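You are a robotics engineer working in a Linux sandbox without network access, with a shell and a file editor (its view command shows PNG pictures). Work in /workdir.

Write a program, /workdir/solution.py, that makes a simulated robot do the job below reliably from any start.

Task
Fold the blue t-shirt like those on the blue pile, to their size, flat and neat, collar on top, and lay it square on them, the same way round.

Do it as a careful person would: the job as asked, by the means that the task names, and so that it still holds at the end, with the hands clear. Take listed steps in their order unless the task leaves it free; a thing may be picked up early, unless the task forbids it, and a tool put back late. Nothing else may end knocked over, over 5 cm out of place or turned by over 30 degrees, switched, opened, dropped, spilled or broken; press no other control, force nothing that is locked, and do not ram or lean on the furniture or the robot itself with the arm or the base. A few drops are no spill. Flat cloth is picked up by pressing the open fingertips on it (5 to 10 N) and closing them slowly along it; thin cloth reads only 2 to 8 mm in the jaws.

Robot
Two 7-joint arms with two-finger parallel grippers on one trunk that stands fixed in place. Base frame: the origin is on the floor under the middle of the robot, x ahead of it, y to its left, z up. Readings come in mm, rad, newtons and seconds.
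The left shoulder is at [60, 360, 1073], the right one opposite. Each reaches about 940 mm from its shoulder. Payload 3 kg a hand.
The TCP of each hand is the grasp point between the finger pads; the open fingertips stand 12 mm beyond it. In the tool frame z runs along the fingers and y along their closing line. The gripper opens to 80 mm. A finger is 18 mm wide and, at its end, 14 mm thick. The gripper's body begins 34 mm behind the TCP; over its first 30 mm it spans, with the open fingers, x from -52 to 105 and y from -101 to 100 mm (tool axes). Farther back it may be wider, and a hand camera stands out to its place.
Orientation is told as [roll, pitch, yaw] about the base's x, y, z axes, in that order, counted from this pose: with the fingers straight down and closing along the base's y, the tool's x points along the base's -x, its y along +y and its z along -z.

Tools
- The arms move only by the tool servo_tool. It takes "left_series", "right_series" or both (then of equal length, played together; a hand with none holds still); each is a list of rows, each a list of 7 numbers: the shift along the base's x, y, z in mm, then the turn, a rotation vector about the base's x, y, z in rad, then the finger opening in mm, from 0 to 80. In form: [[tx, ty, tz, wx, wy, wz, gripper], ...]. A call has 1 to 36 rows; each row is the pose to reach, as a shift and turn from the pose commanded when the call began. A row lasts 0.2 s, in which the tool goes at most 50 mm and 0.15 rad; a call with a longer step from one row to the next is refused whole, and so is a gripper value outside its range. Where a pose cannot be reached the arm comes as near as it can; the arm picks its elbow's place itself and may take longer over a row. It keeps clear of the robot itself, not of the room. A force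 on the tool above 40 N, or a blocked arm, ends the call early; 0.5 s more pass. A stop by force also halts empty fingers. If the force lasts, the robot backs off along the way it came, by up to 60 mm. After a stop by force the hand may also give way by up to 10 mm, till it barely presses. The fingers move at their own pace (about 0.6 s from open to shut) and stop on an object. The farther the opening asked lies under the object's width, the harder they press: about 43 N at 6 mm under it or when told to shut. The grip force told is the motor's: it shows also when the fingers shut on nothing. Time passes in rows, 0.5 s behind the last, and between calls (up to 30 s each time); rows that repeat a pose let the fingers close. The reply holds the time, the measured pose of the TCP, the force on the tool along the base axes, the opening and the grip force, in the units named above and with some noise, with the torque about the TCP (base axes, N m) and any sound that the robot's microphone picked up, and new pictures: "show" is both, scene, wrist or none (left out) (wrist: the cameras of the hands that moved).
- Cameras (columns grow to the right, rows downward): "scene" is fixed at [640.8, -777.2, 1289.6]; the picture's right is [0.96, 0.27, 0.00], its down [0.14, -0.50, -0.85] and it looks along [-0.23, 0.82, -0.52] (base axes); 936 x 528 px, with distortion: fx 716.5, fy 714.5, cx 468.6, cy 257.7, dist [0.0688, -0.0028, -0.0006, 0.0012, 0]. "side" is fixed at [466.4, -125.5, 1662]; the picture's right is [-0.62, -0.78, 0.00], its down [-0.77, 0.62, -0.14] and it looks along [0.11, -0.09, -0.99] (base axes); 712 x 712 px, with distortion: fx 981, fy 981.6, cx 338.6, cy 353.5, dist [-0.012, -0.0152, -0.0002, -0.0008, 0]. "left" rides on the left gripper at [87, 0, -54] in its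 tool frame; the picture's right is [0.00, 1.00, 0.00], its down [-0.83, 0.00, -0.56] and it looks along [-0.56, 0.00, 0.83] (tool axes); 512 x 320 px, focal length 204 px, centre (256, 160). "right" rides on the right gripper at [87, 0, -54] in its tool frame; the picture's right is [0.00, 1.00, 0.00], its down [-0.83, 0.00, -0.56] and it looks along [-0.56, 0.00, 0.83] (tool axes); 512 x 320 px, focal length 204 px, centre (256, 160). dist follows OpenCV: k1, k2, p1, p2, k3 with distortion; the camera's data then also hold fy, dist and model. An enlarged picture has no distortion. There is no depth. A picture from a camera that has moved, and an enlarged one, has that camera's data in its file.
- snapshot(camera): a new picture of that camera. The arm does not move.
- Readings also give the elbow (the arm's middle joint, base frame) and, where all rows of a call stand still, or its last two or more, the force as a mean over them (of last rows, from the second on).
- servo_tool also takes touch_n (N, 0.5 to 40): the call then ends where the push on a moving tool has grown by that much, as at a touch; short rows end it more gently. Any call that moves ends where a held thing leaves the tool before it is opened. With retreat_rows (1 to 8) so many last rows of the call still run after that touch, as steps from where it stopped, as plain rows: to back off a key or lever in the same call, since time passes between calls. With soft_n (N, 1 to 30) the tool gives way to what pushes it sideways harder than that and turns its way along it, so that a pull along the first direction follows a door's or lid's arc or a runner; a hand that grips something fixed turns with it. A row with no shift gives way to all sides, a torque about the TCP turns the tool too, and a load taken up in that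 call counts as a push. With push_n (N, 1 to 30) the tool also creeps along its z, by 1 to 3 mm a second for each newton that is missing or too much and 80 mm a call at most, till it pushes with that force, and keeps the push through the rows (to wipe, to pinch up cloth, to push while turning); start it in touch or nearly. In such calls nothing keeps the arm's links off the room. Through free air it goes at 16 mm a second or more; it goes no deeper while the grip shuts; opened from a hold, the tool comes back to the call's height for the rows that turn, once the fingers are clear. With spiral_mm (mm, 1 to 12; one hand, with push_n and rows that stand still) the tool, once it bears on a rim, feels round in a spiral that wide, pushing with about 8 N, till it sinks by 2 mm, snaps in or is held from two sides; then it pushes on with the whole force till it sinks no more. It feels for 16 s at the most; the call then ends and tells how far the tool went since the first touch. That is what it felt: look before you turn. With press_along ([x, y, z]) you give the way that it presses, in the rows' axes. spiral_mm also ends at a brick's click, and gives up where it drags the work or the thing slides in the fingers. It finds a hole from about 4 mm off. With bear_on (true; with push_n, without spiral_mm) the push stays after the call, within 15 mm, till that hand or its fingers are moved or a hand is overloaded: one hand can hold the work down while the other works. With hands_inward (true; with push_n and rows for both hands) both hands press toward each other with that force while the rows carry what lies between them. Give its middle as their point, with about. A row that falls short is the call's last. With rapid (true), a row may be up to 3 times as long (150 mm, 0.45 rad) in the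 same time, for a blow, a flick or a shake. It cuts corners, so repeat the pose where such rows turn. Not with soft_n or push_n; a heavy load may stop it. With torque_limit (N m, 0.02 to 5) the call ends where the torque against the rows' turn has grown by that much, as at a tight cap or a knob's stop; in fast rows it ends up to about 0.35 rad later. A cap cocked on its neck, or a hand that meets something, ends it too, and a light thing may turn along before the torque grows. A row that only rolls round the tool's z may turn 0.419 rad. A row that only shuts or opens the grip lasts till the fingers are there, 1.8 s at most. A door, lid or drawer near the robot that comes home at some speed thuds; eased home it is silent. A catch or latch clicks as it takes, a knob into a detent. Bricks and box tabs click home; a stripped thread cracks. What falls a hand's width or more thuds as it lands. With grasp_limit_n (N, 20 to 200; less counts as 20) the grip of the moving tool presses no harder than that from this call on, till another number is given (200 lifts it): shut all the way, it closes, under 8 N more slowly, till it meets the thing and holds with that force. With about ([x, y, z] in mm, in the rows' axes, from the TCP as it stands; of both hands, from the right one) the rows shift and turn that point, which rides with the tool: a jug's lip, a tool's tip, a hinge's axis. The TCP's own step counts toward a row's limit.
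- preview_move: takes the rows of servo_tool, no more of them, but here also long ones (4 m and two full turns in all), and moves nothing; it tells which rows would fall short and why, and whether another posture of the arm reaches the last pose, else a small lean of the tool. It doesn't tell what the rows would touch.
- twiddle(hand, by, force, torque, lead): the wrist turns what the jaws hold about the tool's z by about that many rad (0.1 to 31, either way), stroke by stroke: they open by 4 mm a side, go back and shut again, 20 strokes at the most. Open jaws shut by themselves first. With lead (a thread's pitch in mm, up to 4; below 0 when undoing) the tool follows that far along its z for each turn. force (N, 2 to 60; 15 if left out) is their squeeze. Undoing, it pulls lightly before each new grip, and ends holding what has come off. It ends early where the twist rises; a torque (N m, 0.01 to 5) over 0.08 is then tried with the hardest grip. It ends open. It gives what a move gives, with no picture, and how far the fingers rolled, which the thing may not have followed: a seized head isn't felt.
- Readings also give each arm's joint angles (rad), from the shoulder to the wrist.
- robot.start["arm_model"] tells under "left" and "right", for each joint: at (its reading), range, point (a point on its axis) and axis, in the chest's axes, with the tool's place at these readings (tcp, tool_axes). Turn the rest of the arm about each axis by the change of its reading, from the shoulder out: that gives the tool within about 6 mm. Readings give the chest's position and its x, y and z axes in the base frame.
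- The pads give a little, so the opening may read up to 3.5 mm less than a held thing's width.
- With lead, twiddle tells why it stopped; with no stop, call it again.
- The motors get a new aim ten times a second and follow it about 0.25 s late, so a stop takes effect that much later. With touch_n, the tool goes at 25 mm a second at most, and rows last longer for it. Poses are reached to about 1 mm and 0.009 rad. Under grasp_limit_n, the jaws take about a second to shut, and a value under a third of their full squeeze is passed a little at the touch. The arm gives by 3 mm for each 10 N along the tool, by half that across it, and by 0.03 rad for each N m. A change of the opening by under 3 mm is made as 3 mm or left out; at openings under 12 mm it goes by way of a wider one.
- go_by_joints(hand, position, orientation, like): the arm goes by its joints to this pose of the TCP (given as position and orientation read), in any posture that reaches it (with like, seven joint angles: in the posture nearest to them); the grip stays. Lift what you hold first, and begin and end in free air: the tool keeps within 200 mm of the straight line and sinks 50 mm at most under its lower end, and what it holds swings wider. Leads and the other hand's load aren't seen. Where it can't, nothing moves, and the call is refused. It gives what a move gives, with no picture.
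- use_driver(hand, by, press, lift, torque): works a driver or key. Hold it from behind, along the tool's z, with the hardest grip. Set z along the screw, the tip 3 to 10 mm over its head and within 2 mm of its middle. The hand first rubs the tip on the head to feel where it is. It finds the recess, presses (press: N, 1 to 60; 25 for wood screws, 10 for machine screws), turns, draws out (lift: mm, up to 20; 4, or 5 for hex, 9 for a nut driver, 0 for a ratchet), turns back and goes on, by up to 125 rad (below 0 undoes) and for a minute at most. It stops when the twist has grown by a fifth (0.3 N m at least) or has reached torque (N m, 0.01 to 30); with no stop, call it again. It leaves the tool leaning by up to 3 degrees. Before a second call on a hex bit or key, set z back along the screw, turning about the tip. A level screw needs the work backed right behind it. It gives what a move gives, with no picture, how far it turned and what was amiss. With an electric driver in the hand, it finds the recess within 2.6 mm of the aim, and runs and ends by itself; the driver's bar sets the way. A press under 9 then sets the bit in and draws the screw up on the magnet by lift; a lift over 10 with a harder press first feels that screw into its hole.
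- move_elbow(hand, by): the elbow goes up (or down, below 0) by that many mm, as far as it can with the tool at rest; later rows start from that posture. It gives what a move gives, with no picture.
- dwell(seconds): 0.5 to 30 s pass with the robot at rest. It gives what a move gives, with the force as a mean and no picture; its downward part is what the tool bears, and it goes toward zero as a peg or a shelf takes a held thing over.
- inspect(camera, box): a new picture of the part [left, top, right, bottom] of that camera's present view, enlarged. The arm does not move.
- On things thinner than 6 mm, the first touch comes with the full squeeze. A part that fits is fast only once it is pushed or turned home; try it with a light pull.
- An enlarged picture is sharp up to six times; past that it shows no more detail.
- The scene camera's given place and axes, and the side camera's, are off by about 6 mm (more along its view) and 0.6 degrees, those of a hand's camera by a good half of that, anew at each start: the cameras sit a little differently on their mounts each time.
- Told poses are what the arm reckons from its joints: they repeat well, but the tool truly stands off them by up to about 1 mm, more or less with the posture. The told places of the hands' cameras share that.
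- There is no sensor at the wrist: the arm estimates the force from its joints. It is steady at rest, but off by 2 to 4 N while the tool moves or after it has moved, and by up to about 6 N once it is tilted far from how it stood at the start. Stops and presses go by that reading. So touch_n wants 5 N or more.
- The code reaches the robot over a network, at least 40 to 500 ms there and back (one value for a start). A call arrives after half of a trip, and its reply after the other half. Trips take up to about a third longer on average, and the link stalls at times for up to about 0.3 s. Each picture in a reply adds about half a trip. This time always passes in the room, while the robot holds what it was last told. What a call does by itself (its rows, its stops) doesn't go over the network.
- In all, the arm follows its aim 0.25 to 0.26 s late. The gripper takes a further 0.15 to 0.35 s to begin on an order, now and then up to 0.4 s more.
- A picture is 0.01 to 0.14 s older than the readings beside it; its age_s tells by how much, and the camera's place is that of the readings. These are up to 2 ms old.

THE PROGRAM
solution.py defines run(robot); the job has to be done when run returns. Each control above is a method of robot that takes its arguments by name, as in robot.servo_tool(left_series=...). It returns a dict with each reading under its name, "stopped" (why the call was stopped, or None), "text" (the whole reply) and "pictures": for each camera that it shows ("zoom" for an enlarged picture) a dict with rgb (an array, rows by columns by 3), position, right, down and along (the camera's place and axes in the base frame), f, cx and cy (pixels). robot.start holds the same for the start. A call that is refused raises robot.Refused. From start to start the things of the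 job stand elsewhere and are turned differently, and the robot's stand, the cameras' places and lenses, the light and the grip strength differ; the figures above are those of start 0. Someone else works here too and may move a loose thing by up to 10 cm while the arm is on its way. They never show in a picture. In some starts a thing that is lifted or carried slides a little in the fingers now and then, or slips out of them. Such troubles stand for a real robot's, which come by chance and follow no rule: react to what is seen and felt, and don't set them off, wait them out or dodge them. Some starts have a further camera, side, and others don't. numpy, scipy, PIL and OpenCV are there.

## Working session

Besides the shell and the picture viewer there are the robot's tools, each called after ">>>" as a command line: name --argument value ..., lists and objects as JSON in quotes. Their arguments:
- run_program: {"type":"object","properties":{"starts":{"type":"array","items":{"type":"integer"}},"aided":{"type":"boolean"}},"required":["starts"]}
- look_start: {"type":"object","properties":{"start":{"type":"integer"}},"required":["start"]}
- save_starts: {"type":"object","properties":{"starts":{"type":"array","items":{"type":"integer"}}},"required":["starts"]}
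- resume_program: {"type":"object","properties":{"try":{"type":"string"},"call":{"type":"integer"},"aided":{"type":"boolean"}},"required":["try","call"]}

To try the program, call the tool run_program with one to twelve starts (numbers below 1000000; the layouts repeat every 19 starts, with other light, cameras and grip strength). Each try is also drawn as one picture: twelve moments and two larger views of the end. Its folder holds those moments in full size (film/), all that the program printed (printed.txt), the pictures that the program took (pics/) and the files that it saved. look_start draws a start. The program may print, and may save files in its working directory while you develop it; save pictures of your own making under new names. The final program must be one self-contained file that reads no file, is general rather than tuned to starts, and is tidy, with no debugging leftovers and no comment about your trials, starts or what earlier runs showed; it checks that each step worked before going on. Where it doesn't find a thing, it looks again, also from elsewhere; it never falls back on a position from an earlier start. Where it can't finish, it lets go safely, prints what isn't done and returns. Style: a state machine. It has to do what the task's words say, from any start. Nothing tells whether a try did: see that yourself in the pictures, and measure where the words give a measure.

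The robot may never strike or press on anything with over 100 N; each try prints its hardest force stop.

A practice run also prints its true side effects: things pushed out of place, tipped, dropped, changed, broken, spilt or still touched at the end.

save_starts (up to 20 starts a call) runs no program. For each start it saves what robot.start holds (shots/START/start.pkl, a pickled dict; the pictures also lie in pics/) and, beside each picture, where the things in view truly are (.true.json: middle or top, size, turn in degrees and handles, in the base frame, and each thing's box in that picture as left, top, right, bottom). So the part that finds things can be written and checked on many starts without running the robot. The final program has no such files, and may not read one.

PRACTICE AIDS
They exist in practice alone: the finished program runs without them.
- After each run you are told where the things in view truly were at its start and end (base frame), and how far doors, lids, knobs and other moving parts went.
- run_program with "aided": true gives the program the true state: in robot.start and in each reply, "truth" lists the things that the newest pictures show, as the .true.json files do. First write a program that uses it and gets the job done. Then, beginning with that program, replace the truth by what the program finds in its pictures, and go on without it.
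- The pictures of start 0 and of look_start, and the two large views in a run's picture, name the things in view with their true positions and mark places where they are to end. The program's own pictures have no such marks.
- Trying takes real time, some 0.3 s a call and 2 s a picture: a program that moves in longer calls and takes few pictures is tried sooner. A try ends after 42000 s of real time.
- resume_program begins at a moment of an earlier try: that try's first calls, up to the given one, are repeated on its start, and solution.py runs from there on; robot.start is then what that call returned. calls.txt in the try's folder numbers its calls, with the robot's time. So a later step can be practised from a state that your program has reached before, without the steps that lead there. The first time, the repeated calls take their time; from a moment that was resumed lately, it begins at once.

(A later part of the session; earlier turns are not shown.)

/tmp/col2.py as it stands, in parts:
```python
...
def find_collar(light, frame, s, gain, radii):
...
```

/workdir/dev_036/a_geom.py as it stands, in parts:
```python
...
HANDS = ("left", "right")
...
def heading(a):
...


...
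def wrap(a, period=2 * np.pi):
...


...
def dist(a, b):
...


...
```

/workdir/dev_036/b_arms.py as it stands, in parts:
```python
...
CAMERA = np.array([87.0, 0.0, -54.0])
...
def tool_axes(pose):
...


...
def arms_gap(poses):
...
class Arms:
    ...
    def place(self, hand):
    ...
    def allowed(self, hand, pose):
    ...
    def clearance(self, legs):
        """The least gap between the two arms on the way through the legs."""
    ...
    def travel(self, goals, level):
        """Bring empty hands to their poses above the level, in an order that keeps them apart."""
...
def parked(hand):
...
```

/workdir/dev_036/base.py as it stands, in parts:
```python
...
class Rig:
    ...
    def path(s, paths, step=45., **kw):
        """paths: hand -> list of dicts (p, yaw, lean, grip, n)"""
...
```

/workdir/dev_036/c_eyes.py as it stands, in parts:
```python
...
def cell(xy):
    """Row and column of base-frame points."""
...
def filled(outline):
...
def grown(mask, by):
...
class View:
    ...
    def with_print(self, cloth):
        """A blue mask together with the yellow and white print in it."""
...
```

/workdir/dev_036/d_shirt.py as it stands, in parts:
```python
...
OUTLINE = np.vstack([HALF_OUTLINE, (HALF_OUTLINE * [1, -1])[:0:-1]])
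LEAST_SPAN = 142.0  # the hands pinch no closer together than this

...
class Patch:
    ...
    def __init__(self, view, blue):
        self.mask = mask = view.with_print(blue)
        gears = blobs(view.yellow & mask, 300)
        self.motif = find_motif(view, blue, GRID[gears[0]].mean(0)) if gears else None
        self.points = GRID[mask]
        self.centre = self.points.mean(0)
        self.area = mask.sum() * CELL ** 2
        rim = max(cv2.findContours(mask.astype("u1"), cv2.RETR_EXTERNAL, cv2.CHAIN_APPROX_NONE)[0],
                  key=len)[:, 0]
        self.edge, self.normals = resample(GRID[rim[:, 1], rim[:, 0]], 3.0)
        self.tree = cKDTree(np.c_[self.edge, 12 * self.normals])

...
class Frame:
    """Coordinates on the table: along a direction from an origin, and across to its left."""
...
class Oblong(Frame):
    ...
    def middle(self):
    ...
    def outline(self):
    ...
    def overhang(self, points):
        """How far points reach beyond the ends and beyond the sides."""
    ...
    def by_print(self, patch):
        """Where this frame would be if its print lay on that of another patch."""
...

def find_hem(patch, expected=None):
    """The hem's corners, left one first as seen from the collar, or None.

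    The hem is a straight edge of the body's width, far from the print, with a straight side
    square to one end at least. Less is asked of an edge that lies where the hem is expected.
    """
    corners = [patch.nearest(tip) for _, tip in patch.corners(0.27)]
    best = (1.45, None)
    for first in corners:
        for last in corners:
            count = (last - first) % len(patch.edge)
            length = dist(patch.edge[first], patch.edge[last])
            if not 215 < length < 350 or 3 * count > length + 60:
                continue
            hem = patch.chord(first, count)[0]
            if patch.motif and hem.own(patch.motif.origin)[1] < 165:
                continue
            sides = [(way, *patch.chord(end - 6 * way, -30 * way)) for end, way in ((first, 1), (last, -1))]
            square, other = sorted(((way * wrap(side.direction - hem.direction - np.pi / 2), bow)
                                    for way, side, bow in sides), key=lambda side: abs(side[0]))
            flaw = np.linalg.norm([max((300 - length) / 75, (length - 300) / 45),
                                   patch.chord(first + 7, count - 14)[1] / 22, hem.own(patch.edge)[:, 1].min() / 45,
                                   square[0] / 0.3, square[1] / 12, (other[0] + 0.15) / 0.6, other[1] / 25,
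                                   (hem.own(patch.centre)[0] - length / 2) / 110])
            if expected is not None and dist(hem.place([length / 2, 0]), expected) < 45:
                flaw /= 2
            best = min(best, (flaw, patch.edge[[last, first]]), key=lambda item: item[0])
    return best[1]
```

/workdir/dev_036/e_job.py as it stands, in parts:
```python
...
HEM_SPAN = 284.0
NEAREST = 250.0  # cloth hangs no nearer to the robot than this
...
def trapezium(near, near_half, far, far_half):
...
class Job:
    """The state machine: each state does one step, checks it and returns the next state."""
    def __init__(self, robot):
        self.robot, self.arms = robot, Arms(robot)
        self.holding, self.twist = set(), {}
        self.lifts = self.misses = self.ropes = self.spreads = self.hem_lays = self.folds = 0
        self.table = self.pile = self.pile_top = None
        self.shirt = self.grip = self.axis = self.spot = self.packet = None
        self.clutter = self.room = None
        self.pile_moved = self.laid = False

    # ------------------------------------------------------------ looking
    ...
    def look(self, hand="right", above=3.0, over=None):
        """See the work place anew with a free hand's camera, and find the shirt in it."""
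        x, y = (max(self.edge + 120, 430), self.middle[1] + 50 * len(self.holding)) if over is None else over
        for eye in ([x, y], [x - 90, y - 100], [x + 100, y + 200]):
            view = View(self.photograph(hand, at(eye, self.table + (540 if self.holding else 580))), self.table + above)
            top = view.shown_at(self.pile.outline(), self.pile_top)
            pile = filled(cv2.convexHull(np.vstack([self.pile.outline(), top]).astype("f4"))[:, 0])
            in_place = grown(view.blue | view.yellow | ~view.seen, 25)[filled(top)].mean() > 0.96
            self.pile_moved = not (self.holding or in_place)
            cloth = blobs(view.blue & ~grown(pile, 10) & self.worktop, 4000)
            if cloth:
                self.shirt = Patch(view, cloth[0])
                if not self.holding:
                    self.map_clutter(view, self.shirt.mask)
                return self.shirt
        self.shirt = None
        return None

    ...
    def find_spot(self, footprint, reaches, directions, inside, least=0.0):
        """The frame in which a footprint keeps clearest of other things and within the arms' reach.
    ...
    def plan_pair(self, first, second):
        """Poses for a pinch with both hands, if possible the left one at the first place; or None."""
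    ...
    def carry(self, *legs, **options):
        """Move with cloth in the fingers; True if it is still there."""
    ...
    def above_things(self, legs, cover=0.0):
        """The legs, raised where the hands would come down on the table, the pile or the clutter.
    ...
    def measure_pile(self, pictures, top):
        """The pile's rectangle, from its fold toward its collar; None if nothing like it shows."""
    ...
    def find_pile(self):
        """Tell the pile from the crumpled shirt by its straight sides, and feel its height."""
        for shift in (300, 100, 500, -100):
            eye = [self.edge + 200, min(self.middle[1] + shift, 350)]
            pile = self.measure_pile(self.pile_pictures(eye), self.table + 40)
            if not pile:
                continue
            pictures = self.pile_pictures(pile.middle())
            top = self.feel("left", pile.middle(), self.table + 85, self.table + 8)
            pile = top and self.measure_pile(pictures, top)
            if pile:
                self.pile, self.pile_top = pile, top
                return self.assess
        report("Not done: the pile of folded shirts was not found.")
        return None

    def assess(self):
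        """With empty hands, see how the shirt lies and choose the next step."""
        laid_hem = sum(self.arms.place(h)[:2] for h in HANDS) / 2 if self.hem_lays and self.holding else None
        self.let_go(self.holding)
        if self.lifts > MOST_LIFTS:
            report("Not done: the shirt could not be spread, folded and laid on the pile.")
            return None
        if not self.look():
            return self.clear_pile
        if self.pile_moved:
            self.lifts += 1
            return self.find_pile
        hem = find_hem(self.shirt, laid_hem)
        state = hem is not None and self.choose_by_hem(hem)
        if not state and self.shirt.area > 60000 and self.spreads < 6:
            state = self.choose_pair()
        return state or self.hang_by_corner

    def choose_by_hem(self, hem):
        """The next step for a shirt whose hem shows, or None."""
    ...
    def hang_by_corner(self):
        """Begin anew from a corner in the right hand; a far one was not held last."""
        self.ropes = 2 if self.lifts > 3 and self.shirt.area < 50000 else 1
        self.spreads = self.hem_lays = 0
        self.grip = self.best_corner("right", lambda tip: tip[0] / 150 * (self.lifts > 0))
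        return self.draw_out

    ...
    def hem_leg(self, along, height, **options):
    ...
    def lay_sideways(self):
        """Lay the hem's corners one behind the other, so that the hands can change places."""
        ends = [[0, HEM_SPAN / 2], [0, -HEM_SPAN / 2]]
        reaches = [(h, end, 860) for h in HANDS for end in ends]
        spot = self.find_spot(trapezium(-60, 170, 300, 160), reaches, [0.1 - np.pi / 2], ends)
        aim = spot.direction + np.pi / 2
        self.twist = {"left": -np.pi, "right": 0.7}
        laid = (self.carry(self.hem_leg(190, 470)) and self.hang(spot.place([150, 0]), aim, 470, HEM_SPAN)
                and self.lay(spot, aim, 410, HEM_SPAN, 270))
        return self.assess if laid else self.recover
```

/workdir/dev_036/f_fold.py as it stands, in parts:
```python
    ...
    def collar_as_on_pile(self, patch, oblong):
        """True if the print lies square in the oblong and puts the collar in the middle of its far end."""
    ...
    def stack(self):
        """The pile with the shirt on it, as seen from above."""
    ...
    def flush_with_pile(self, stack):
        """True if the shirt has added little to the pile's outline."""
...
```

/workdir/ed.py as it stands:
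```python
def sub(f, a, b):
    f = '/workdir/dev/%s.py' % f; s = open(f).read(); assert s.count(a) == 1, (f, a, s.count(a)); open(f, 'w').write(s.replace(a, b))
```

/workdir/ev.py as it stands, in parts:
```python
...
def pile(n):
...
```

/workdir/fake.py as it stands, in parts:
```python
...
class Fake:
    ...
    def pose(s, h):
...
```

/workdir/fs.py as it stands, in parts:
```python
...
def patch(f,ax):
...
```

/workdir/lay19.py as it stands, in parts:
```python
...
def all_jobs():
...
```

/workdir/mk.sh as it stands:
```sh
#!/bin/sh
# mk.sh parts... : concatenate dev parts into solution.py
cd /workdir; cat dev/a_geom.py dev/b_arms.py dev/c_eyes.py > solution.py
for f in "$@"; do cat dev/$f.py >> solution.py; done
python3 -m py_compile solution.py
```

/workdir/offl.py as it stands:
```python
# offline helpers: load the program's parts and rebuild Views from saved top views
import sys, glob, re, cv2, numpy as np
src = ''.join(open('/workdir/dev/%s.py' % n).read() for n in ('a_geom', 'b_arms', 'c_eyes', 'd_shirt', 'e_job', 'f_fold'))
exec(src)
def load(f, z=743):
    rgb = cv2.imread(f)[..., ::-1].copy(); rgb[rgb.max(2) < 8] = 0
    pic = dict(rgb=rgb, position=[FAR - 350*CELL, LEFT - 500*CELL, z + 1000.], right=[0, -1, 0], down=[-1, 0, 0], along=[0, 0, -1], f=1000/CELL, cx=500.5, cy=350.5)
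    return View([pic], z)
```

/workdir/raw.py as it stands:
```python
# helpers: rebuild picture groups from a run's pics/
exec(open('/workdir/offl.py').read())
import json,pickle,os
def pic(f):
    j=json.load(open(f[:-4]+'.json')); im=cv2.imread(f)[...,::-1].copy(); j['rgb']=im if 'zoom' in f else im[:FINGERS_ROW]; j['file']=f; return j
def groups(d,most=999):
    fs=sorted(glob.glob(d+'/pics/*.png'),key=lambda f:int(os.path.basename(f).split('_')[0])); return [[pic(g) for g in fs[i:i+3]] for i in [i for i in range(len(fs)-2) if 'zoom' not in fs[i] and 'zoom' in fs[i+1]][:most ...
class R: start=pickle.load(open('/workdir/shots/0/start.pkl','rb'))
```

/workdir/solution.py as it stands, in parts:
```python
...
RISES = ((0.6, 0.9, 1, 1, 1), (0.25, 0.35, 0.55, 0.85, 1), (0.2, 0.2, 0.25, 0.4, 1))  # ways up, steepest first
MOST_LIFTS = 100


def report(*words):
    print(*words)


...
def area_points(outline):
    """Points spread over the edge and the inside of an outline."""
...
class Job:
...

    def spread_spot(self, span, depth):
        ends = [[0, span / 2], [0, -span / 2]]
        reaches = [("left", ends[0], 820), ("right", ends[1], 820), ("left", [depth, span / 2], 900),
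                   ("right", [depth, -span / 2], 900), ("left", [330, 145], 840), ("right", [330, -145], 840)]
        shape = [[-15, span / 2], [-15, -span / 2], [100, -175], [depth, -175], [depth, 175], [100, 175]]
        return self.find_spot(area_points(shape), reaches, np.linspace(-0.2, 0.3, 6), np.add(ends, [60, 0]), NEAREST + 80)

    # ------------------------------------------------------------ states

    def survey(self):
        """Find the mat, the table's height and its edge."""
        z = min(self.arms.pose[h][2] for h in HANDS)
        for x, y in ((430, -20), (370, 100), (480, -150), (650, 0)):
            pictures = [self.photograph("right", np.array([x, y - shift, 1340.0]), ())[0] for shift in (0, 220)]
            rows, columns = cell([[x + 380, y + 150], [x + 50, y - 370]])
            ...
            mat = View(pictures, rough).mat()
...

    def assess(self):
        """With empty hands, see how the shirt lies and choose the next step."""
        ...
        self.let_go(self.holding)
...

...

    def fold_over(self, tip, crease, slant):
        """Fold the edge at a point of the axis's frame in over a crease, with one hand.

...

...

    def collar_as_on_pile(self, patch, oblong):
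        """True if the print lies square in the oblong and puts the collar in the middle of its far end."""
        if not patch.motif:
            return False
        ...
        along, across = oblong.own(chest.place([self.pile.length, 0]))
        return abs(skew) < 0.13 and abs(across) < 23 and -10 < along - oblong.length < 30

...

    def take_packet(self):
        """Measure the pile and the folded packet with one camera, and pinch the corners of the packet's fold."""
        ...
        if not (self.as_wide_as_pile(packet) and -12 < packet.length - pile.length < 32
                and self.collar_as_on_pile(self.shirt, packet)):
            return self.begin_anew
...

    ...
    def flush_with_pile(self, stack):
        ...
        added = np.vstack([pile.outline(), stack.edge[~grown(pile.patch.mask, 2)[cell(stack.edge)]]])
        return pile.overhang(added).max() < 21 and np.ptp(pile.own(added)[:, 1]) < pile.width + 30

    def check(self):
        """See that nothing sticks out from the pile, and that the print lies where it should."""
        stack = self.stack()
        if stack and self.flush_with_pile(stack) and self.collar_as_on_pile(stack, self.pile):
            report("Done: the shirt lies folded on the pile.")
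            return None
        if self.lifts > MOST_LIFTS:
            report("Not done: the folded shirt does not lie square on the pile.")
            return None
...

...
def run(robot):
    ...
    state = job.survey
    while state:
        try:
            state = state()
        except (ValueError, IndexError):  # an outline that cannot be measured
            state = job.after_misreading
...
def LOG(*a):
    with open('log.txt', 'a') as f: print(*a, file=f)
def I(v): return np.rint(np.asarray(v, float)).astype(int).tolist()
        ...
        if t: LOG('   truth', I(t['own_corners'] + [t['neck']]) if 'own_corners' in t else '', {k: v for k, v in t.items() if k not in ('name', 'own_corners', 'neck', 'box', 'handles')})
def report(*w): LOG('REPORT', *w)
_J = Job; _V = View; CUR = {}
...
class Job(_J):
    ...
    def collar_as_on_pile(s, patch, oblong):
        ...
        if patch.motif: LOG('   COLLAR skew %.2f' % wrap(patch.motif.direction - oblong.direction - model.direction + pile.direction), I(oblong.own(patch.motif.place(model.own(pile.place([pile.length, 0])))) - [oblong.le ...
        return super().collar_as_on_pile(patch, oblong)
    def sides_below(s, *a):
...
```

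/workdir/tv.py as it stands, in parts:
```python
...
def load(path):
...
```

```bash
cd /workdir; cat > /tmp/e1.py <<'E'
import sys; sys.path.insert(0,'/workdir')
from ed import sub
sub('e_job','''        """Take hands to their poses; one that is idle and empty goes aside."""
''','''        """Take hands to their poses; one that is idle and empty goes aside.

        Arms that get in each other's way go aside one at a time and try again.
        """
''')
sub('e_job','''        self.arms.travel(aside, level)
''','''        for hand in 2 * list(aside):
            self.arms.travel({hand: aside[hand]}, level)
''')
sub('b_arms','''        gaps = []
        for order in orders:
            gaps.append(self.clearance([rise, *order]))
            if gaps[-1] >= min(20, arms_gap(self.pose) - 3):
                break
''','''        ends = {**self.pose, **{h: self.allowed(h, goals[h]) for h in goals}}
        enough, gaps = min(100, arms_gap(self.pose), arms_gap(ends)) - 3, []
        for order in orders:
            gaps.append(self.clearance([rise, *order]))
            if gaps[-1] >= enough:
                break
''')
sub('e_job','''        legs = [self.hem_leg(end - 55, 66, step=30), self.hem_leg(end, 22, step=20)]
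        return self.assess if self.carry(*self.above_things(legs)) else self.recover
''','''        self.carry(*self.above_things([self.hem_leg(end - 55, 66, step=30), self.hem_leg(end, 22, step=20)]))
        return self.assess
''')
sub('f_fold','''        if fit > 0.75 and dist(neck, self.axis.origin) > 15:
''','''        if fit > 0.72:
''')
sub('f_fold','''        skew = np.clip(offset / 135, -0.14, 0.14)
''','''        skew = np.clip(offset / 330, -0.05, 0.05)
''')
E
python3 /tmp/e1.py; cat > /tmp/sw.py <<'E'
exec(open('/workdir/lay19.py').read().split("if __name__=='__main__':\n  for")[0])
for n,d,j in all_jobs():
    if j.edge>345: continue
    ends = [[0, HEM_SPAN / 2], [0, -HEM_SPAN / 2]]; reaches = [(h, end, 860) for h in HANDS for end in ends]; fp=trapezium(-60, 170, 300, 160)
    for least in (0,370):
        sp=j.find_spot(fp, reaches, [0.1 - np.pi / 2], ends, least)
        far,near=sp.place([-5,135]),sp.place([-5,-135]); g=j.plan_pair(near,far); s=''
        if g:
            a=j.arms; a.pose['left']=parked('left'); pose=np.array([0,0,0,np.pi,.55,0,80]); pose[:3]=np.array([max(430,j.edge+120),j.middle[1],1320])-tool_axes(pose)@CAMERA; a.pose['right']=pose
            high={h:p+110*np.eye(7)[2] for h,p in g.items()}; L=[]
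            a.move=lambda *legs: L.append(([''.join(k[0] for k in l) for l in legs],round(a.clearance(legs)))); a.straighten=lambda h:0
            a.travel(high,900); s=str(L)+' end %.0f'%arms_gap({h:a.allowed(h,high[h]) for h in HANDS})
        print(n,int(j.edge),least,sp.origin.round(),'room %.0f'%j.room[cell(sp.place(fp))].min(),g and {h[0]:p[3:6].round(1).tolist() for h,p in g.items()},s)
E
python3 /tmp/sw.py
```

```text
1 342 0 [520. -51.] room 28 {'l': [0.1, 0.2, 0.0], 'r': [3.2, -0.0, -0.0]} [(['lr', 'lr'], 28)] end 28
1 342 370 [520. -51.] room 28 {'l': [0.1, 0.2, 0.0], 'r': [3.2, -0.0, -0.0]} [(['lr', 'lr'], 28)] end 28
3 339 0 [ 520. -124.] room 22 {'l': [0.1, 0.2, 0.0], 'r': [3.2, -0.2, -0.0]} [(['lr', 'lr'], 29)] end 29
3 339 370 [ 520. -124.] room 22 {'l': [0.1, 0.2, 0.0], 'r': [3.2, -0.2, -0.0]} [(['lr', 'lr'], 29)] end 29
5 340 0 [520. -82.] room 23 {'l': [0.1, 0.2, 0.0], 'r': [3.2, -0.2, -0.0]} [(['lr', 'lr'], 33)] end 33
5 340 370 [520. -82.] room 23 {'l': [0.1, 0.2, 0.0], 'r': [3.2, -0.2, -0.0]} [(['lr', 'lr'], 33)] end 33
6 291 0 [468.  54.] room 21 {'l': [0.1, 0.2, 0.0], 'r': [3.2, -0.0, -0.0]} [(['lr', 'lr'], 57)] end 57
6 291 370 [520.  64.] room 17 {'l': [0.1, 0.2, 0.0], 'r': [3.2, -0.0, -0.0]} [(['lr', 'lr'], 42)] end 42
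8 340 0 [520.  12.] room 24 {'l': [0.1, 0.2, 0.0], 'r': [3.2, -0.2, -0.0]} [(['lr', 'lr'], 43)] end 43
8 340 370 [520.  12.] room 24 {'l': [0.1, 0.2, 0.0], 'r': [3.2, -0.2, -0.0]} [(['lr', 'lr'], 43)] end 43
9 339 0 [520.  96.] room 10 {'l': [0.1, 0.2, 0.0], 'r': [3.2, -0.0, -0.0]} [(['lr', 'lr'], 46)] end 46
9 339 370 [520.  96.] room 10 {'l': [0.1, 0.2, 0.0], 'r': [3.2, -0.0, -0.0]} [(['lr', 'lr'], 46)] end 46
14 240 0 [426. 128.] room 12 {'l': [0.1, 0.0, 0.0], 'r': [3.2, -0.0, -0.0]} [(['lr', 'lr', 'lr'], 33)] end 33
14 240 370 [510. 138.] room 15 {'l': [0.1, 0.2, 0.0], 'r': [3.2, -0.0, -0.0]} [(['lr', 'lr'], 55)] end 55
15 232 0 [415. 106.] room 26 {'l': [0.1, 0.0, 0.0], 'r': [3.2, -0.0, -0.0]} [(['lr', 'lr', 'lr'], 41)] end 41
15 232 370 [510. 117.] room 24 {'l': [0.1, 0.2, 0.0], 'r': [3.2, -0.0, -0.0]} [(['lr', 'lr'], 52)] end 52
16 330 0 [ 510. -219.] room 13 {'l': [0.1, 0.2, 0.0], 'r': [3.2, -0.2, -0.0]} [(['lr', 'lr'], 28)] end 28
16 330 370 [ 520. -219.] room 14 {'l': [0.1, 0.2, 0.0], 'r': [3.2, -0.2, -0.0]} [(['lr', 'lr'], 23)] end 23
18 290 0 [468.  86.] room 27 {'l': [0.1, 0.2, 0.0], 'r': [3.2, -0.0, -0.0]} [(['lr', 'lr'], 61)] end 61
18 290 370 [520.  96.] room 21 {'l': [0.1, 0.2, 0.0], 'r': [3.2, -0.0, -0.0]} [(['lr', 'lr'], 46)] end 46
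```

```bash
cd /workdir; python3 - <<'E'
import glob,re
tot={}
for f in sorted(glob.glob('runs/03[46]_*/log.txt')):
    if '148' in f: continue
    for l in open(f):
        if l[0]=='[': st=l.split()[-1]
        m=re.search(r'look (\d+)',l)
        if m: k=m[1]
        if l.startswith('   pinch'):
            p=eval(l[9:]); t=tot.setdefault(st,[0,0]); t[0]+=1
            if any(v[1]<=.6 or v[1]>20 for v in p.values()): t[1]+=1; print(f.split('/')[1],st,k,p)
print(tot)
E
```

```text
034_start133 fold_sides 22 {'r': ([775, -92, 757], 0.0, [2.4, 0.3, -0.3], -0.1)}
034_start145 fold_in_half 10 {'l': ([534, -89, 758], 0.0, [-1.5, 0.0, -0.2], 0.2), 'r': ([541, -235, 758], 2.9, [1.6, -0.0, 0.2], -0.1)}
034_start145 fold_in_half 11 {'l': ([531, -96, 758], 0.0, [-1.5, 0.0, -0.2], 0.2), 'r': ([549, -236, 757], 4.0, [1.7, -0.0, 0.2], -0.1)}
034_start149 fold_in_half 13 {'l': ([459, -261, 756], 0.0, [-1.3, 0.1, -0.2], 0.5), 'r': ([498, -396, 756], 5.5, [1.9, -0.1, 0.2], -0.1)}
036_start134 hang_by_hem 8 {'l': ([680, -65, 754], 2.7, [-1.6, -0.0, -0.0], 0.0), 'r': ([668, -327, 756], 0.0, [1.5, -0.0, -0.2], -0.3)}
036_start134 hang_by_hem 9 {'l': ([679, -66, 754], 5.8, [-1.6, -0.0, -0.0], 0.0), 'r': ([674, -320, 756], 0.0, [1.6, -0.0, -0.2], -0.3)}
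036_start134 hang_by_hem 10 {'l': ([681, -66, 755], 5.4, [-1.6, -0.0, -0.0], 0.0), 'r': ([675, -316, 755], 0.0, [1.6, -0.0, -0.2], -0.3)}
036_start141 fold_in_half 15 {'l': ([401, -80, 758], 0.0, [-1.5, 0.0, -0.2], 0.4), 'r': ([411, -218, 757], 3.6, [1.6, -0.0, 0.2], -0.6)}
036_start164 spread 29 {'l': ([680, -136, 768], 0.0, [-1.8, -0.1, -0.2], 0.2)}
{'draw_out': [90, 0], 'spread': [105, 1], 'hang_by_hem': [58, 3], 'fold_sides': [113, 1], 'fold_in_half': [28, 4], 'take_packet': [21, 0], 'clear_pile': [5, 0]}
```

```bash
cd /workdir; cat > /tmp/e2.py <<'E'
import sys; sys.path.insert(0,'/workdir')
from ed import sub
sub('e_job','''[0.1 - np.pi / 2], ends)''','''[0.1 - np.pi / 2], ends, NEAREST + 120)''')
sub('e_job','''            in_place = grown(view.blue | view.yellow | ~view.seen, 25)[filled(top)].mean() > 0.96
''','''            in_place = grown(view.blue | view.yellow | ~view.seen, 32)[filled(top)].mean() > 0.96
''')
sub('e_job','''        self.pile_moved = self.laid = False
''','''        self.pile_moved = self.pile_fresh = self.laid = False
''')
sub('e_job','''                self.pile, self.pile_top = pile, top
''','''                self.pile, self.pile_top, self.pile_fresh = pile, top, True
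''')
sub('e_job','''        if self.pile_moved:
            self.lifts += 1
            return self.find_pile
        hem = find_hem(self.shirt, laid_hem)
        state = hem is not None and self.choose_by_hem(hem)
        if not state and self.shirt.area > 60000 and self.spreads < 6:
''','''        if self.pile_moved and not self.pile_fresh:
            return self.find_pile
        self.pile_fresh = False
        hem = find_hem(self.shirt, laid_hem)
        state = hem is not None and self.misses < 5 and self.choose_by_hem(hem)
        if not state and self.shirt.area > 60000 and self.spreads < 6 and self.misses < 7:
''')
sub('e_job','''        """Begin anew from a corner in the right hand; a far one was not held last."""''','''        """Begin anew from a corner in the right hand: a far one, which was not held last, or after a miss another."""''')
sub('e_job','''lambda tip: tip[0] / 150 * (self.lifts > 0))''','''lambda tip: tip @ heading(self.misses) / 150 * (self.lifts > 0))''')
sub('d_shirt','''        self.mask = mask = view.with_print(blue)
''','''        self.view = view
        self.mask = mask = view.with_print(blue)
''')
sub('d_shirt','''def find_hem(patch, expected=None):''','''def find_collar(view, frame):
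    """(fit up to 1, its middle in the frame) of the dark half ring that a collar shows from the front."""
    rays = heading(np.linspace(1.75, 2 * np.pi - 1.75, 30)).T
    middles = np.mgrid[-40:25:2, -50:51:2].reshape(2, -1).T

    def shade(radii):
        return np.log(view.light[cell(frame.place(middles[:, None] + rays * radii))])

    fit = np.tanh(10 * np.hstack([shade(rim + 8) - shade(rim - 8) for rim in COLLAR_RIMS])).mean(1)
    return fit.max(), middles[np.argmax(fit)]


def find_hem(patch, expected=None):''')
sub('d_shirt','''LEAST_SPAN =''','''COLLAR_RIMS = np.array([[38, 50], [54, 64]])  # depth and half width of the collar's inner and outer rim
LEAST_SPAN =''')
E
python3 /tmp/e2.py; cat > /tmp/ck.py <<'E'
exec(open('/workdir/raw.py').read())
import ev
for t in pickle.load(open('/tmp/trip.pkl','rb')):
    G=groups(t['d']); k=t['k']; j=Job(R); j.pile_top=t['top']; j.pile=j.measure_pile(G[1],t['top']); j.pile=p=j.measure_pile(G[k-2],t['top']); j.pile_pictures=lambda n:G[k]; st=j.stack()
    if not st: continue
    own=ev.pile(t['n'])[0]; fit,c=find_collar(st.view,Frame(p.place([p.length,0]),p.direction))
    added = np.vstack([p.outline(), st.edge[~grown(p.patch.mask, 2)[cell(st.edge)]]])
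    ch=st.motif and p.by_print(st)
    print(t['n'],'flush',int(j.flush_with_pile(st)),p.overhang(added).round(),round(np.ptp(p.own(added)[:,1])-p.width),'print',int(j.collar_as_on_pile(st,p)),ch and ('%.2f'%wrap(ch.direction-p.direction),(p.own(ch.place([p.length,0]))-[p.length,0]).round()),'collar %.2f'%fit,c,'true',own(t['views'][2][3]),own(t['corners']))
E
python3 /tmp/ck.py | sed 's/array//'
```

```text
115 flush 0 [ 4. 20.] 32 print 1 ('0.01', ([4., 5.])) collar 0.75 [-18  14] true [99, 9] [[-95, 100], [-109, -88], [92, -102], [86, 102]]
120 flush 0 [16. 29.] 45 print 0 ('-0.25', ([ -5., -58.])) collar 0.45 [ -8 -42] true [93, -17] [[-98, 95], [-106, -87], [82, -104], [96, 88]]
123 flush 1 [10. 11.] 20 print 1 ('0.05', ([ 4., -0.])) collar 0.74 [-2  8] true [99, 1] [[-112, 84], [-106, -90], [102, -99], [85, 100]]
124 flush 0 [11. 33.] 62 print 1 ('-0.03', ([20., -3.])) collar 0.73 [-2 -2] true [112, -2] [[-111, -95], [96, -121], [97, 123], [-86, 98]]
129 flush 1 [4. 7.] 13 print 1 ('0.09', ([-1., 15.])) collar 0.88 [-20  14] true [91, 15] [[-104, 86], [-102, -93], [96, -83], [94, 89]]
130 flush 1 [ 4. 12.] 14 print 1 ('-0.00', ([12., -6.])) collar 0.92 [-8 -4] true [100, -5] [[-113, -82], [104, -92], [98, 91], [-97, 94]]
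135 flush 1 [ 6. 13.] 20 print 1 ('0.04', ([ 1., -0.])) collar 0.87 [-22   2] true [97, 3] [[-99, -89], [93, -94], [95, 99], [-100, 94]]
136 flush 1 [13.  8.] 14 print 1 ('0.06', ([-2., 17.])) collar 0.84 [-20  12] true [92, 14] [[-101, 94], [-110, -87], [90, -92], [90, 90]]
138 flush 1 [ 3. 10.] 17 print 1 ('-0.01', ([13.,  4.])) collar 0.77 [-12  -2] true [103, -1] [[-104, -84], [100, -92], [103, 88], [-97, 91]]
139 flush 1 [ 9. 17.] 17 print 1 ('-0.10', ([ 10., -22.])) collar 0.73 [ -8 -20] true [91, -17] [[-90, 90], [-105, -85], [93, -106], [106, 76]]
140 flush 1 [11. 15.] 26 print 1 ('0.03', ([-5.,  1.])) collar 0.60 [-28  -4] true [97, -2] [[-107, 94], [-106, -90], [90, -98], [89, 101]]
143 flush 1 [8. 5.] 9 print 1 ('0.01', ([ -3., -13.])) collar 0.90 [-18  -6] true [87, -4] [[-106, -92], [92, -87], [84, 91], [-117, 77]]
145 flush 1 [ 2. 20.] 26 print 1 ('0.01', ([4., 2.])) collar 0.75 [-14   4] true [95, 3] [[-105, 92], [-100, -86], [86, -110], [96, 89]]
147 flush 1 [10. 18.] 22 print 1 ('0.08', ([-1.,  9.])) collar 0.77 [-24  18] true [94, 20] [[-102, -87], [104, -72], [82, 103], [-112, 88]]
149 flush 1 [8. 9.] 15 print 1 ('-0.05', ([ 8., -1.])) collar 0.89 [-12   6] true [103, 8] [[-114, -82], [92, -88], [110, 78], [-104, 95]]
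150 flush 0 [ 2. 20.] 30 print 1 ('-0.01', ([-0., -2.])) collar 0.73 [-22   6] true [95, 6] [[-99, 89], [-106, -82], [84, -109], [88, 97]]
150 flush 0 [ 6. 27.] 42 print 0 ('0.12', ([-12.,  17.])) collar 0.58 [-34  16] true [83, 18] [[-118, 76], [-90, -83], [81, -105], [97, 92]]
134 flush 1 [9. 8.] 11 print 1 ('-0.03', ([ 2., -2.])) collar 0.86 [-16   2] true [96, 3] [[-114, 88], [-112, -89], [93, -84], [92, 99]]
137 flush 1 [15. 10.] 20 print 1 ('0.04', ([-1., 13.])) collar 0.81 [-20  12] true [91, 13] [[-113, 88], [-119, -91], [87, -92], [84, 101]]
141 flush 1 [8. 9.] 16 print 1 ('0.03', ([5., 7.])) collar 0.89 [-10  22] true [102, 29] [[-105, 90], [-111, -87], [97, -87], [95, 96]]
144 flush 1 [ 4. 15.] 29 print 1 ('0.07', ([-1., 19.])) collar 0.92 [-16  20] true [95, 22] [[-106, -86], [87, -97], [85, 104], [-100, 93]]
146 flush 1 [ 0. 15.] 25 print 0 ('0.15', ([-1., 32.])) collar 0.91 [-12  44] true [84, 32] [[-103, 90], [-91, -91], [97, -85], [89, 99]]
151 flush 1 [ 6. 15.] 15 print 1 ('-0.08', ([  3., -16.])) collar 0.69 [ -2 -12] true [96, -19] [[-106, -86], [87, -102], [101, 68], [-101, 87]]
152 flush 0 [ 1. 26.] 43 print 1 ('0.01', ([-1., -7.])) collar 0.84 [-22   0] true [93, 5] [[-98, 95], [-95, -87], [100, -103], [69, 121]]
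161 flush 1 [6. 6.] 12 print 1 ('-0.07', ([-1., -6.])) collar 0.67 [-10   4] true [97, 2] [[-94, 89], [-103, -80], [86, -84], [115, 91]]
164 flush 0 [12. 22.] 32 print 1 ('-0.09', ([  4., -11.])) collar 0.93 [-16 -18] true [88, -13] [[-99, 104], [-119, -89], [66, -105], [100, 84]]
168 flush 1 [ 6. 18.] 18 print 0 ('-0.16', ([ -1., -29.])) collar 0.85 [-22 -12] true [99, -19] [[-109, -84], [80, -101], [107, 61], [-96, 79]]
```

```bash
cd /workdir; cat > /tmp/e3.py <<'E'
import sys,re; sys.path.insert(0,'/workdir')
from ed import sub
sub('f_fold','''    def collar_as_on_pile(self, patch, oblong):
        """True if the print lies square in the oblong and puts the collar in the middle of its far end."""
''','''    def print_as_on_pile(self, patch, oblong):
        """True if the print is on top, square in the oblong, and placed as on the pile's shirts."""
''')
sub('f_fold','abs(across) < 23 and','abs(across) < 27 and')
sub('f_fold','''and self.collar_as_on_pile(self.shirt, packet)):''','''and self.print_as_on_pile(self.shirt, packet)):''')
sub('f_fold','''pile.overhang(added).max() < 21''','''pile.overhang(added).max() < 20''')
sub('f_fold','''    def check(self):
        """See that nothing sticks out from the pile, and that the print lies where it should."""
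        stack = self.stack()
        if stack and self.flush_with_pile(stack) and self.collar_as_on_pile(stack, self.pile):
            report("Done: the shirt lies folded on the pile.")
            return None
        if self.lifts > MOST_LIFTS:
''','''    def collar_in_middle(self, stack):
        fit, (_, across) = find_collar(stack.view, Frame(self.pile.place([self.pile.length, 0]), self.pile.direction))
        return fit > 0.55 and abs(across) < 21

    def check(self):
        """See that nothing sticks out from the pile, and that the print and the collar lie where they should."""
        stack = self.stack()
        if (stack and self.flush_with_pile(stack) and self.print_as_on_pile(stack, self.pile)
                and self.collar_in_middle(stack)):
            report("Done: the shirt lies folded on the pile.")
            return None
        if self.lifts > MOST_LIFTS - LIFTS_TO_REFOLD:
''')
sub('e_job','''MOST_LIFTS = 100


def report(*words):
    print(*words)
''','''MOST_LIFTS = 135  # the job is given up after so many pinches
LIFTS_TO_REFOLD = 40  # the shirt is taken off the pile again only if so many are left
''')
sub('f_fold','''    while state:
        try:
''','''    while state:
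        print("Step:", state.__name__.replace("_", " "))
        try:
''')
sub('e_job','''        return self.find_spot(area_points(shape), reaches, np.linspace(-0.2, 0.3, 6), np.add(ends, [60, 0]), NEAREST + 80)
''','''        return self.find_spot(area_points(shape), reaches, np.linspace(-0.2, 0.3, 6), np.add(ends, [60, 0]),
                              NEAREST + 80)
''')
sub('e_job','''    # ------------------------------------------------------------ states
''','''    # ------------------------------------------------------------ states: finding the things
''')
sub('e_job','''    def assess(self):''','''    # ------------------------------------------------------------ states: spreading the shirt, face down

    def assess(self):''')
sub('f_fold','''    def fold_over(self, tip, crease, slant):''','''    # ------------------------------------------------------------ states: folding

    def fold_over(self, tip, crease, slant):''')
sub('f_fold','''    def take_packet(self):''','''    # ------------------------------------------------------------ states: stacking

    def take_packet(self):''')
for f in ('e_job','f_fold'):
    p='/workdir/dev/%s.py'%f; s=open(p).read().replace('report(','print('); open(p,'w').write(s)
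sub('x_dev',"def report(*w): LOG('REPORT', *w)","def print(*w): LOG('REPORT', *w)")
sub('x_dev',"with open('log.txt', 'a') as f: print(*a, file=f)","with open('log.txt', 'a') as f: f.write(' '.join(map(str, a)) + '\\n')")
sub('y_hooks','def collar_as_on_pile','def print_as_on_pile'); sub('y_hooks','super().collar_as_on_pile','super().print_as_on_pile')
E
python3 /tmp/e3.py && ./mk.sh d_shirt e_job f_fold && awk 'length>120{print FILENAME": "FNR}' solution.py; wc solution.py; python3 -m pyflakes solution.py 2>&1 | head; python3 - <<'E'
import ast,re
s=open('/workdir/solution.py').read(); t=ast.parse(s)
for n in ast.walk(t):
    names=[n.name] if isinstance(n,(ast.FunctionDef,ast.ClassDef)) else [n.id] if isinstance(n,ast.Name) and isinstance(n.ctx,ast.Store) else [n.attr] if isinstance(n,ast.Attribute) and isinstance(n.ctx,ast.Store) else []
    for m in names:
        if len(re.findall(r'\b%s\b'%m,s))<2: print('unused',m)
print([n.name for n in ast.walk(t) if isinstance(n,ast.FunctionDef) and not ast.get_docstring(n)])
E
```

```text
 1515  9254 76397 solution.py
python3.13: No module named pyflakes
unused __getattr__
['unit', 'heading', 'angle', 'wrap', 'turn', 'dist', 'at', 'shoulder', 'azimuth', 'tool_axes', 'wrist', 'stretch', 'yaw_range', 'gap', 'arms_gap', 'row_count', 'aim_at', 'parked', 'filled', 'round_about', 'grown', 'report', 'trapezium', 'run', 'LOG', 'I', 'report', 'state_line', 'run', 'P', 'shot', 'press', '__init__', 'width', 'place', 'read_pose', 'allowed', 'wrist_flipped', 'detail', 'agreement', '__init__', '__init__', 'inward', 'nearest', '__init__', 'place', 'own', '__init__', 'middle', 'outline', '__init__', 'snapshot', 'has_cloth', 'let_go', 'farthest', 'span', 'spread_spot', 'pile_pictures', 'hem_leg', '__init__', '__getattr__', 'tr', '__init__', '__init__',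 'pinch', 'look', 'lies_flat', 'as_wide_as_pile', 'snapshot', 'check', 'collar_as_on_pile', 'sides_below', 'stack', 'carry', 'find_spot', 'measure_pile', 'let_go', 'leg', 'leg', 'roll', 'leg', 'call']Traceback (most recent call last):
  File "/tmp/e3.py", line 63, in <module>
    sub('x_dev',"def report(*w): LOG('REPORT', *w)","def print(*w): LOG('REPORT', *w)")
    ~~~^^^^^^^^^^^^^^^^^^^^^^^^^^^^^^^^^^^^^^^^^^^^^^^^^^^^^^^^^^^^^^^^^^^^^^^^^^^^^^^^
  File "/workdir/ed.py", line 2, in sub
    f = '/workdir/dev/%s.py' % f; s = open(f).read(); assert s.count(a) == 1, (f, a, s.count(a)); open(f, 'w').write(s.replace(a, b))
                                                             ^^^^^^^^^^^^^^^
AssertionError: ('/workdir/dev/x_dev.py', "def report(*w): LOG('REPORT', *w)", 0)
```

```bash
cd /workdir; python3 - <<'E'
from ed import sub
sub('y_hooks',"def report(*w): LOG('REPORT', *w)","def print(*w): LOG('REPORT', *w)")
sub('x_dev',"with open('log.txt', 'a') as f: print(*a, file=f)","with open('log.txt', 'a') as f: f.write(' '.join(map(str, a)) + '\\n')")
sub('y_hooks','def collar_as_on_pile','def print_as_on_pile'); sub('y_hooks','super().collar_as_on_pile','super().print_as_on_pile')
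E
./mk.sh d_shirt e_job f_fold && awk 'length>120{print FILENAME": "FNR}' solution.py; wc solution.py; cat > lint.py <<'E'
import ast,re,builtins,symtable
s=open('/workdir/solution.py').read(); t=ast.parse(s)
for n in ast.walk(t):
    names=[n.name] if isinstance(n,(ast.FunctionDef,ast.ClassDef)) else [n.id] if isinstance(n,ast.Name) and isinstance(n.ctx,ast.Store) else [n.attr] if isinstance(n,ast.Attribute) and isinstance(n.ctx,ast.Store) else []
    for m in names:
        if len(re.findall(r'\b%s\b'%m,s))<2: print('unused',m)
    if isinstance(n,ast.FunctionDef):
        loads={x.id for x in ast.walk(n) if isinstance(x,ast.Name) and isinstance(x.ctx,ast.Load)}
        for m in {x.id for x in ast.walk(n) if isinstance(x,ast.Name) and isinstance(x.ctx,ast.Store)}|{a.arg for a in n.args.args}:
            if m not in loads and m not in('_','self'): print('unused local',n.name,m)
G={}; exec(s,G)
def walk(st):
    for x in st.get_symbols():
        if x.is_global() and x.is_referenced() and x.get_name() not in G and not hasattr(builtins,x.get_name()): print('undefined',x.get_name())
    for c in st.get_children(): walk(c)
walk(symtable.symtable(s,'s','exec'))
stores={n.attr for n in ast.walk(t) if isinstance(n,ast.Attribute) and isinstance(n.ctx,ast.Store)}|{n.name for n in ast.walk(t) if isinstance(n,ast.FunctionDef)}
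print({n.attr for n in ast.walk(t) if isinstance(n,ast.Attribute) and isinstance(n.value,ast.Name) and n.value.id in('self','job','arms') and n.attr not in stores})
E
python3 lint.py; ls /tmp/syn; ./mk.sh d_shirt e_job f_fold x_dev y_hooks z_exp; time python3 fake.py /tmp/syn 4 4 5 5 6 7 7 7 7 2>&1 | cut -c1-150 | tail -50
```

```text
 1431  8540 70408 solution.py
undefined x
undefined y
set()
log.txt
top_03_a.jpg
top_04_a.jpg
top_05_a.jpg
top_06_a.jpg
top_07_a.jpg
   pinch {'l': ([396, 45, 753], 3.0, [-1.5, 0.0, -0.2], 0), 'r': ([402, -105, 753], 3.0, [1.6, -0.0, 0.2], 0)}
   SIDES [93, 95]
   let go {'l': ([832, 59, 778], 3.0), 'r': ([836, -93, 778], 3.0)}
[11/132 #65] take_packet
   pile ([629, 308], '-62.8', [188, 227], '0.90') top 756 table 740 edge 336
   look 7 area 41 gear [594, -9] None
   oblong L 226 W 181 out 1 fill 1.00 [515, -27] 0.03 91/-91 91/-90 91/-91 90/-90 91/-90 90/-91 90/-90 gear [79, 15]
   COLLAR skew 1.89 [-172, 159]
[14/139 #73] begin_anew
[14/139 #73] assess
   look 8 area 42 gear [593, -9] None
[15/143 #77] hang_by_corner
[15/143 #77] draw_out
   pinch {'r': ([726, -92, 753], 3.0, [2.4, -0.0, 0.0], 0)}
   spot [426, -230] 0.90
[15/162 #83] take_tail
   look 9 area 42 gear [593, -9] None
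   let go {'r': ([426, -230, 800], 3.0)}
[16/169 #89] draw_out
   pinch {'r': ([721, 52, 753], 3.0, [4.0, -0.0, -0.0], 0)}
   spot [426, -230] 0.90
[16/193 #95] take_tail
   look 10 area 42 gear [593, -9] None
[17/196 #99] spread
   pinch {'l': ([721, 52, 753], 3.0, [-2.3, -0.0, -0.0], 0)}
   spot [373, -20] 0.00
   spot [373, -20] 0.00
[18/217 #106] assess
   let go {'l': ([386, 206, 765], 3.0), 'r': ([386, -244, 765], 3.0)}
   look 11 area 42 gear [593, -9] None
[19/223 #111] hang_by_corner
[19/223 #111] draw_out
   pinch {'r': ([726, -92, 753], 3.0, [2.4, -0.0, 0.0], 0)}
   spot [426, -230] 0.90
[19/242 #117] take_tail
   look 12 area 42 gear [593, -9] None
   let go {'r': ([426, -230, 800], 3.0)}
[20/249 #123] draw_out
   pinch {'r': ([721, 52, 753], 3.0, [4.0, -0.0, -0.0], 0)}
   spot [426, -230] 0.90
[21/273 #129] take_tail
   look 13 area 42 gear [593, -9] None
[22/276 #133] spread
   pinch {'l': ([721, 52, 753], 3.0, [-2.3, -0.0, -0.0], 0)}
   spot [373, -20] 0.00
   spot [373, -20] 0.00
[22/297 #140] assess
   let go {'l': ([386, 206, 765], 3.0), 'r': ([386, -244, 765], 3.0)}
REPORT Not done: the shirt could not be spread, folded and laid on the pile.

real	0m23.049s
user	0m23.017s
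sys	0m0.496s
```

```bash
cd /workdir; ./mk.sh d_shirt e_job f_fold; grep -c "LOG\|open(" solution.py; cat > /tmp/ck2.py <<'E'
exec(open('/workdir/raw.py').read())
for t in pickle.load(open('/tmp/trip.pkl','rb'))[-10:]:
    G=groups(t['d']); k=t['k']; j=Job(R); j.pile_top=t['top']; j.pile=j.measure_pile(G[1],t['top']); j.pile=p=j.measure_pile(G[k-2],t['top']); j.pile_pictures=lambda n:G[k]
    r=j.check(); print(t['n'],r and r.__name__)
E
python3 /tmp/ck2.py; grep -c '??' /tmp/fk/log.txt; cp solution.py final_037.py
```

```text
0
Done: the shirt lies folded on the pile.
134 None
Done: the shirt lies folded on the pile.
137 None
141 clear_pile
Done: the shirt lies folded on the pile.
144 None
146 clear_pile
Done: the shirt lies folded on the pile.
151 None
152 clear_pile
Done: the shirt lies folded on the pile.
161 None
164 clear_pile
168 clear_pile
0
```

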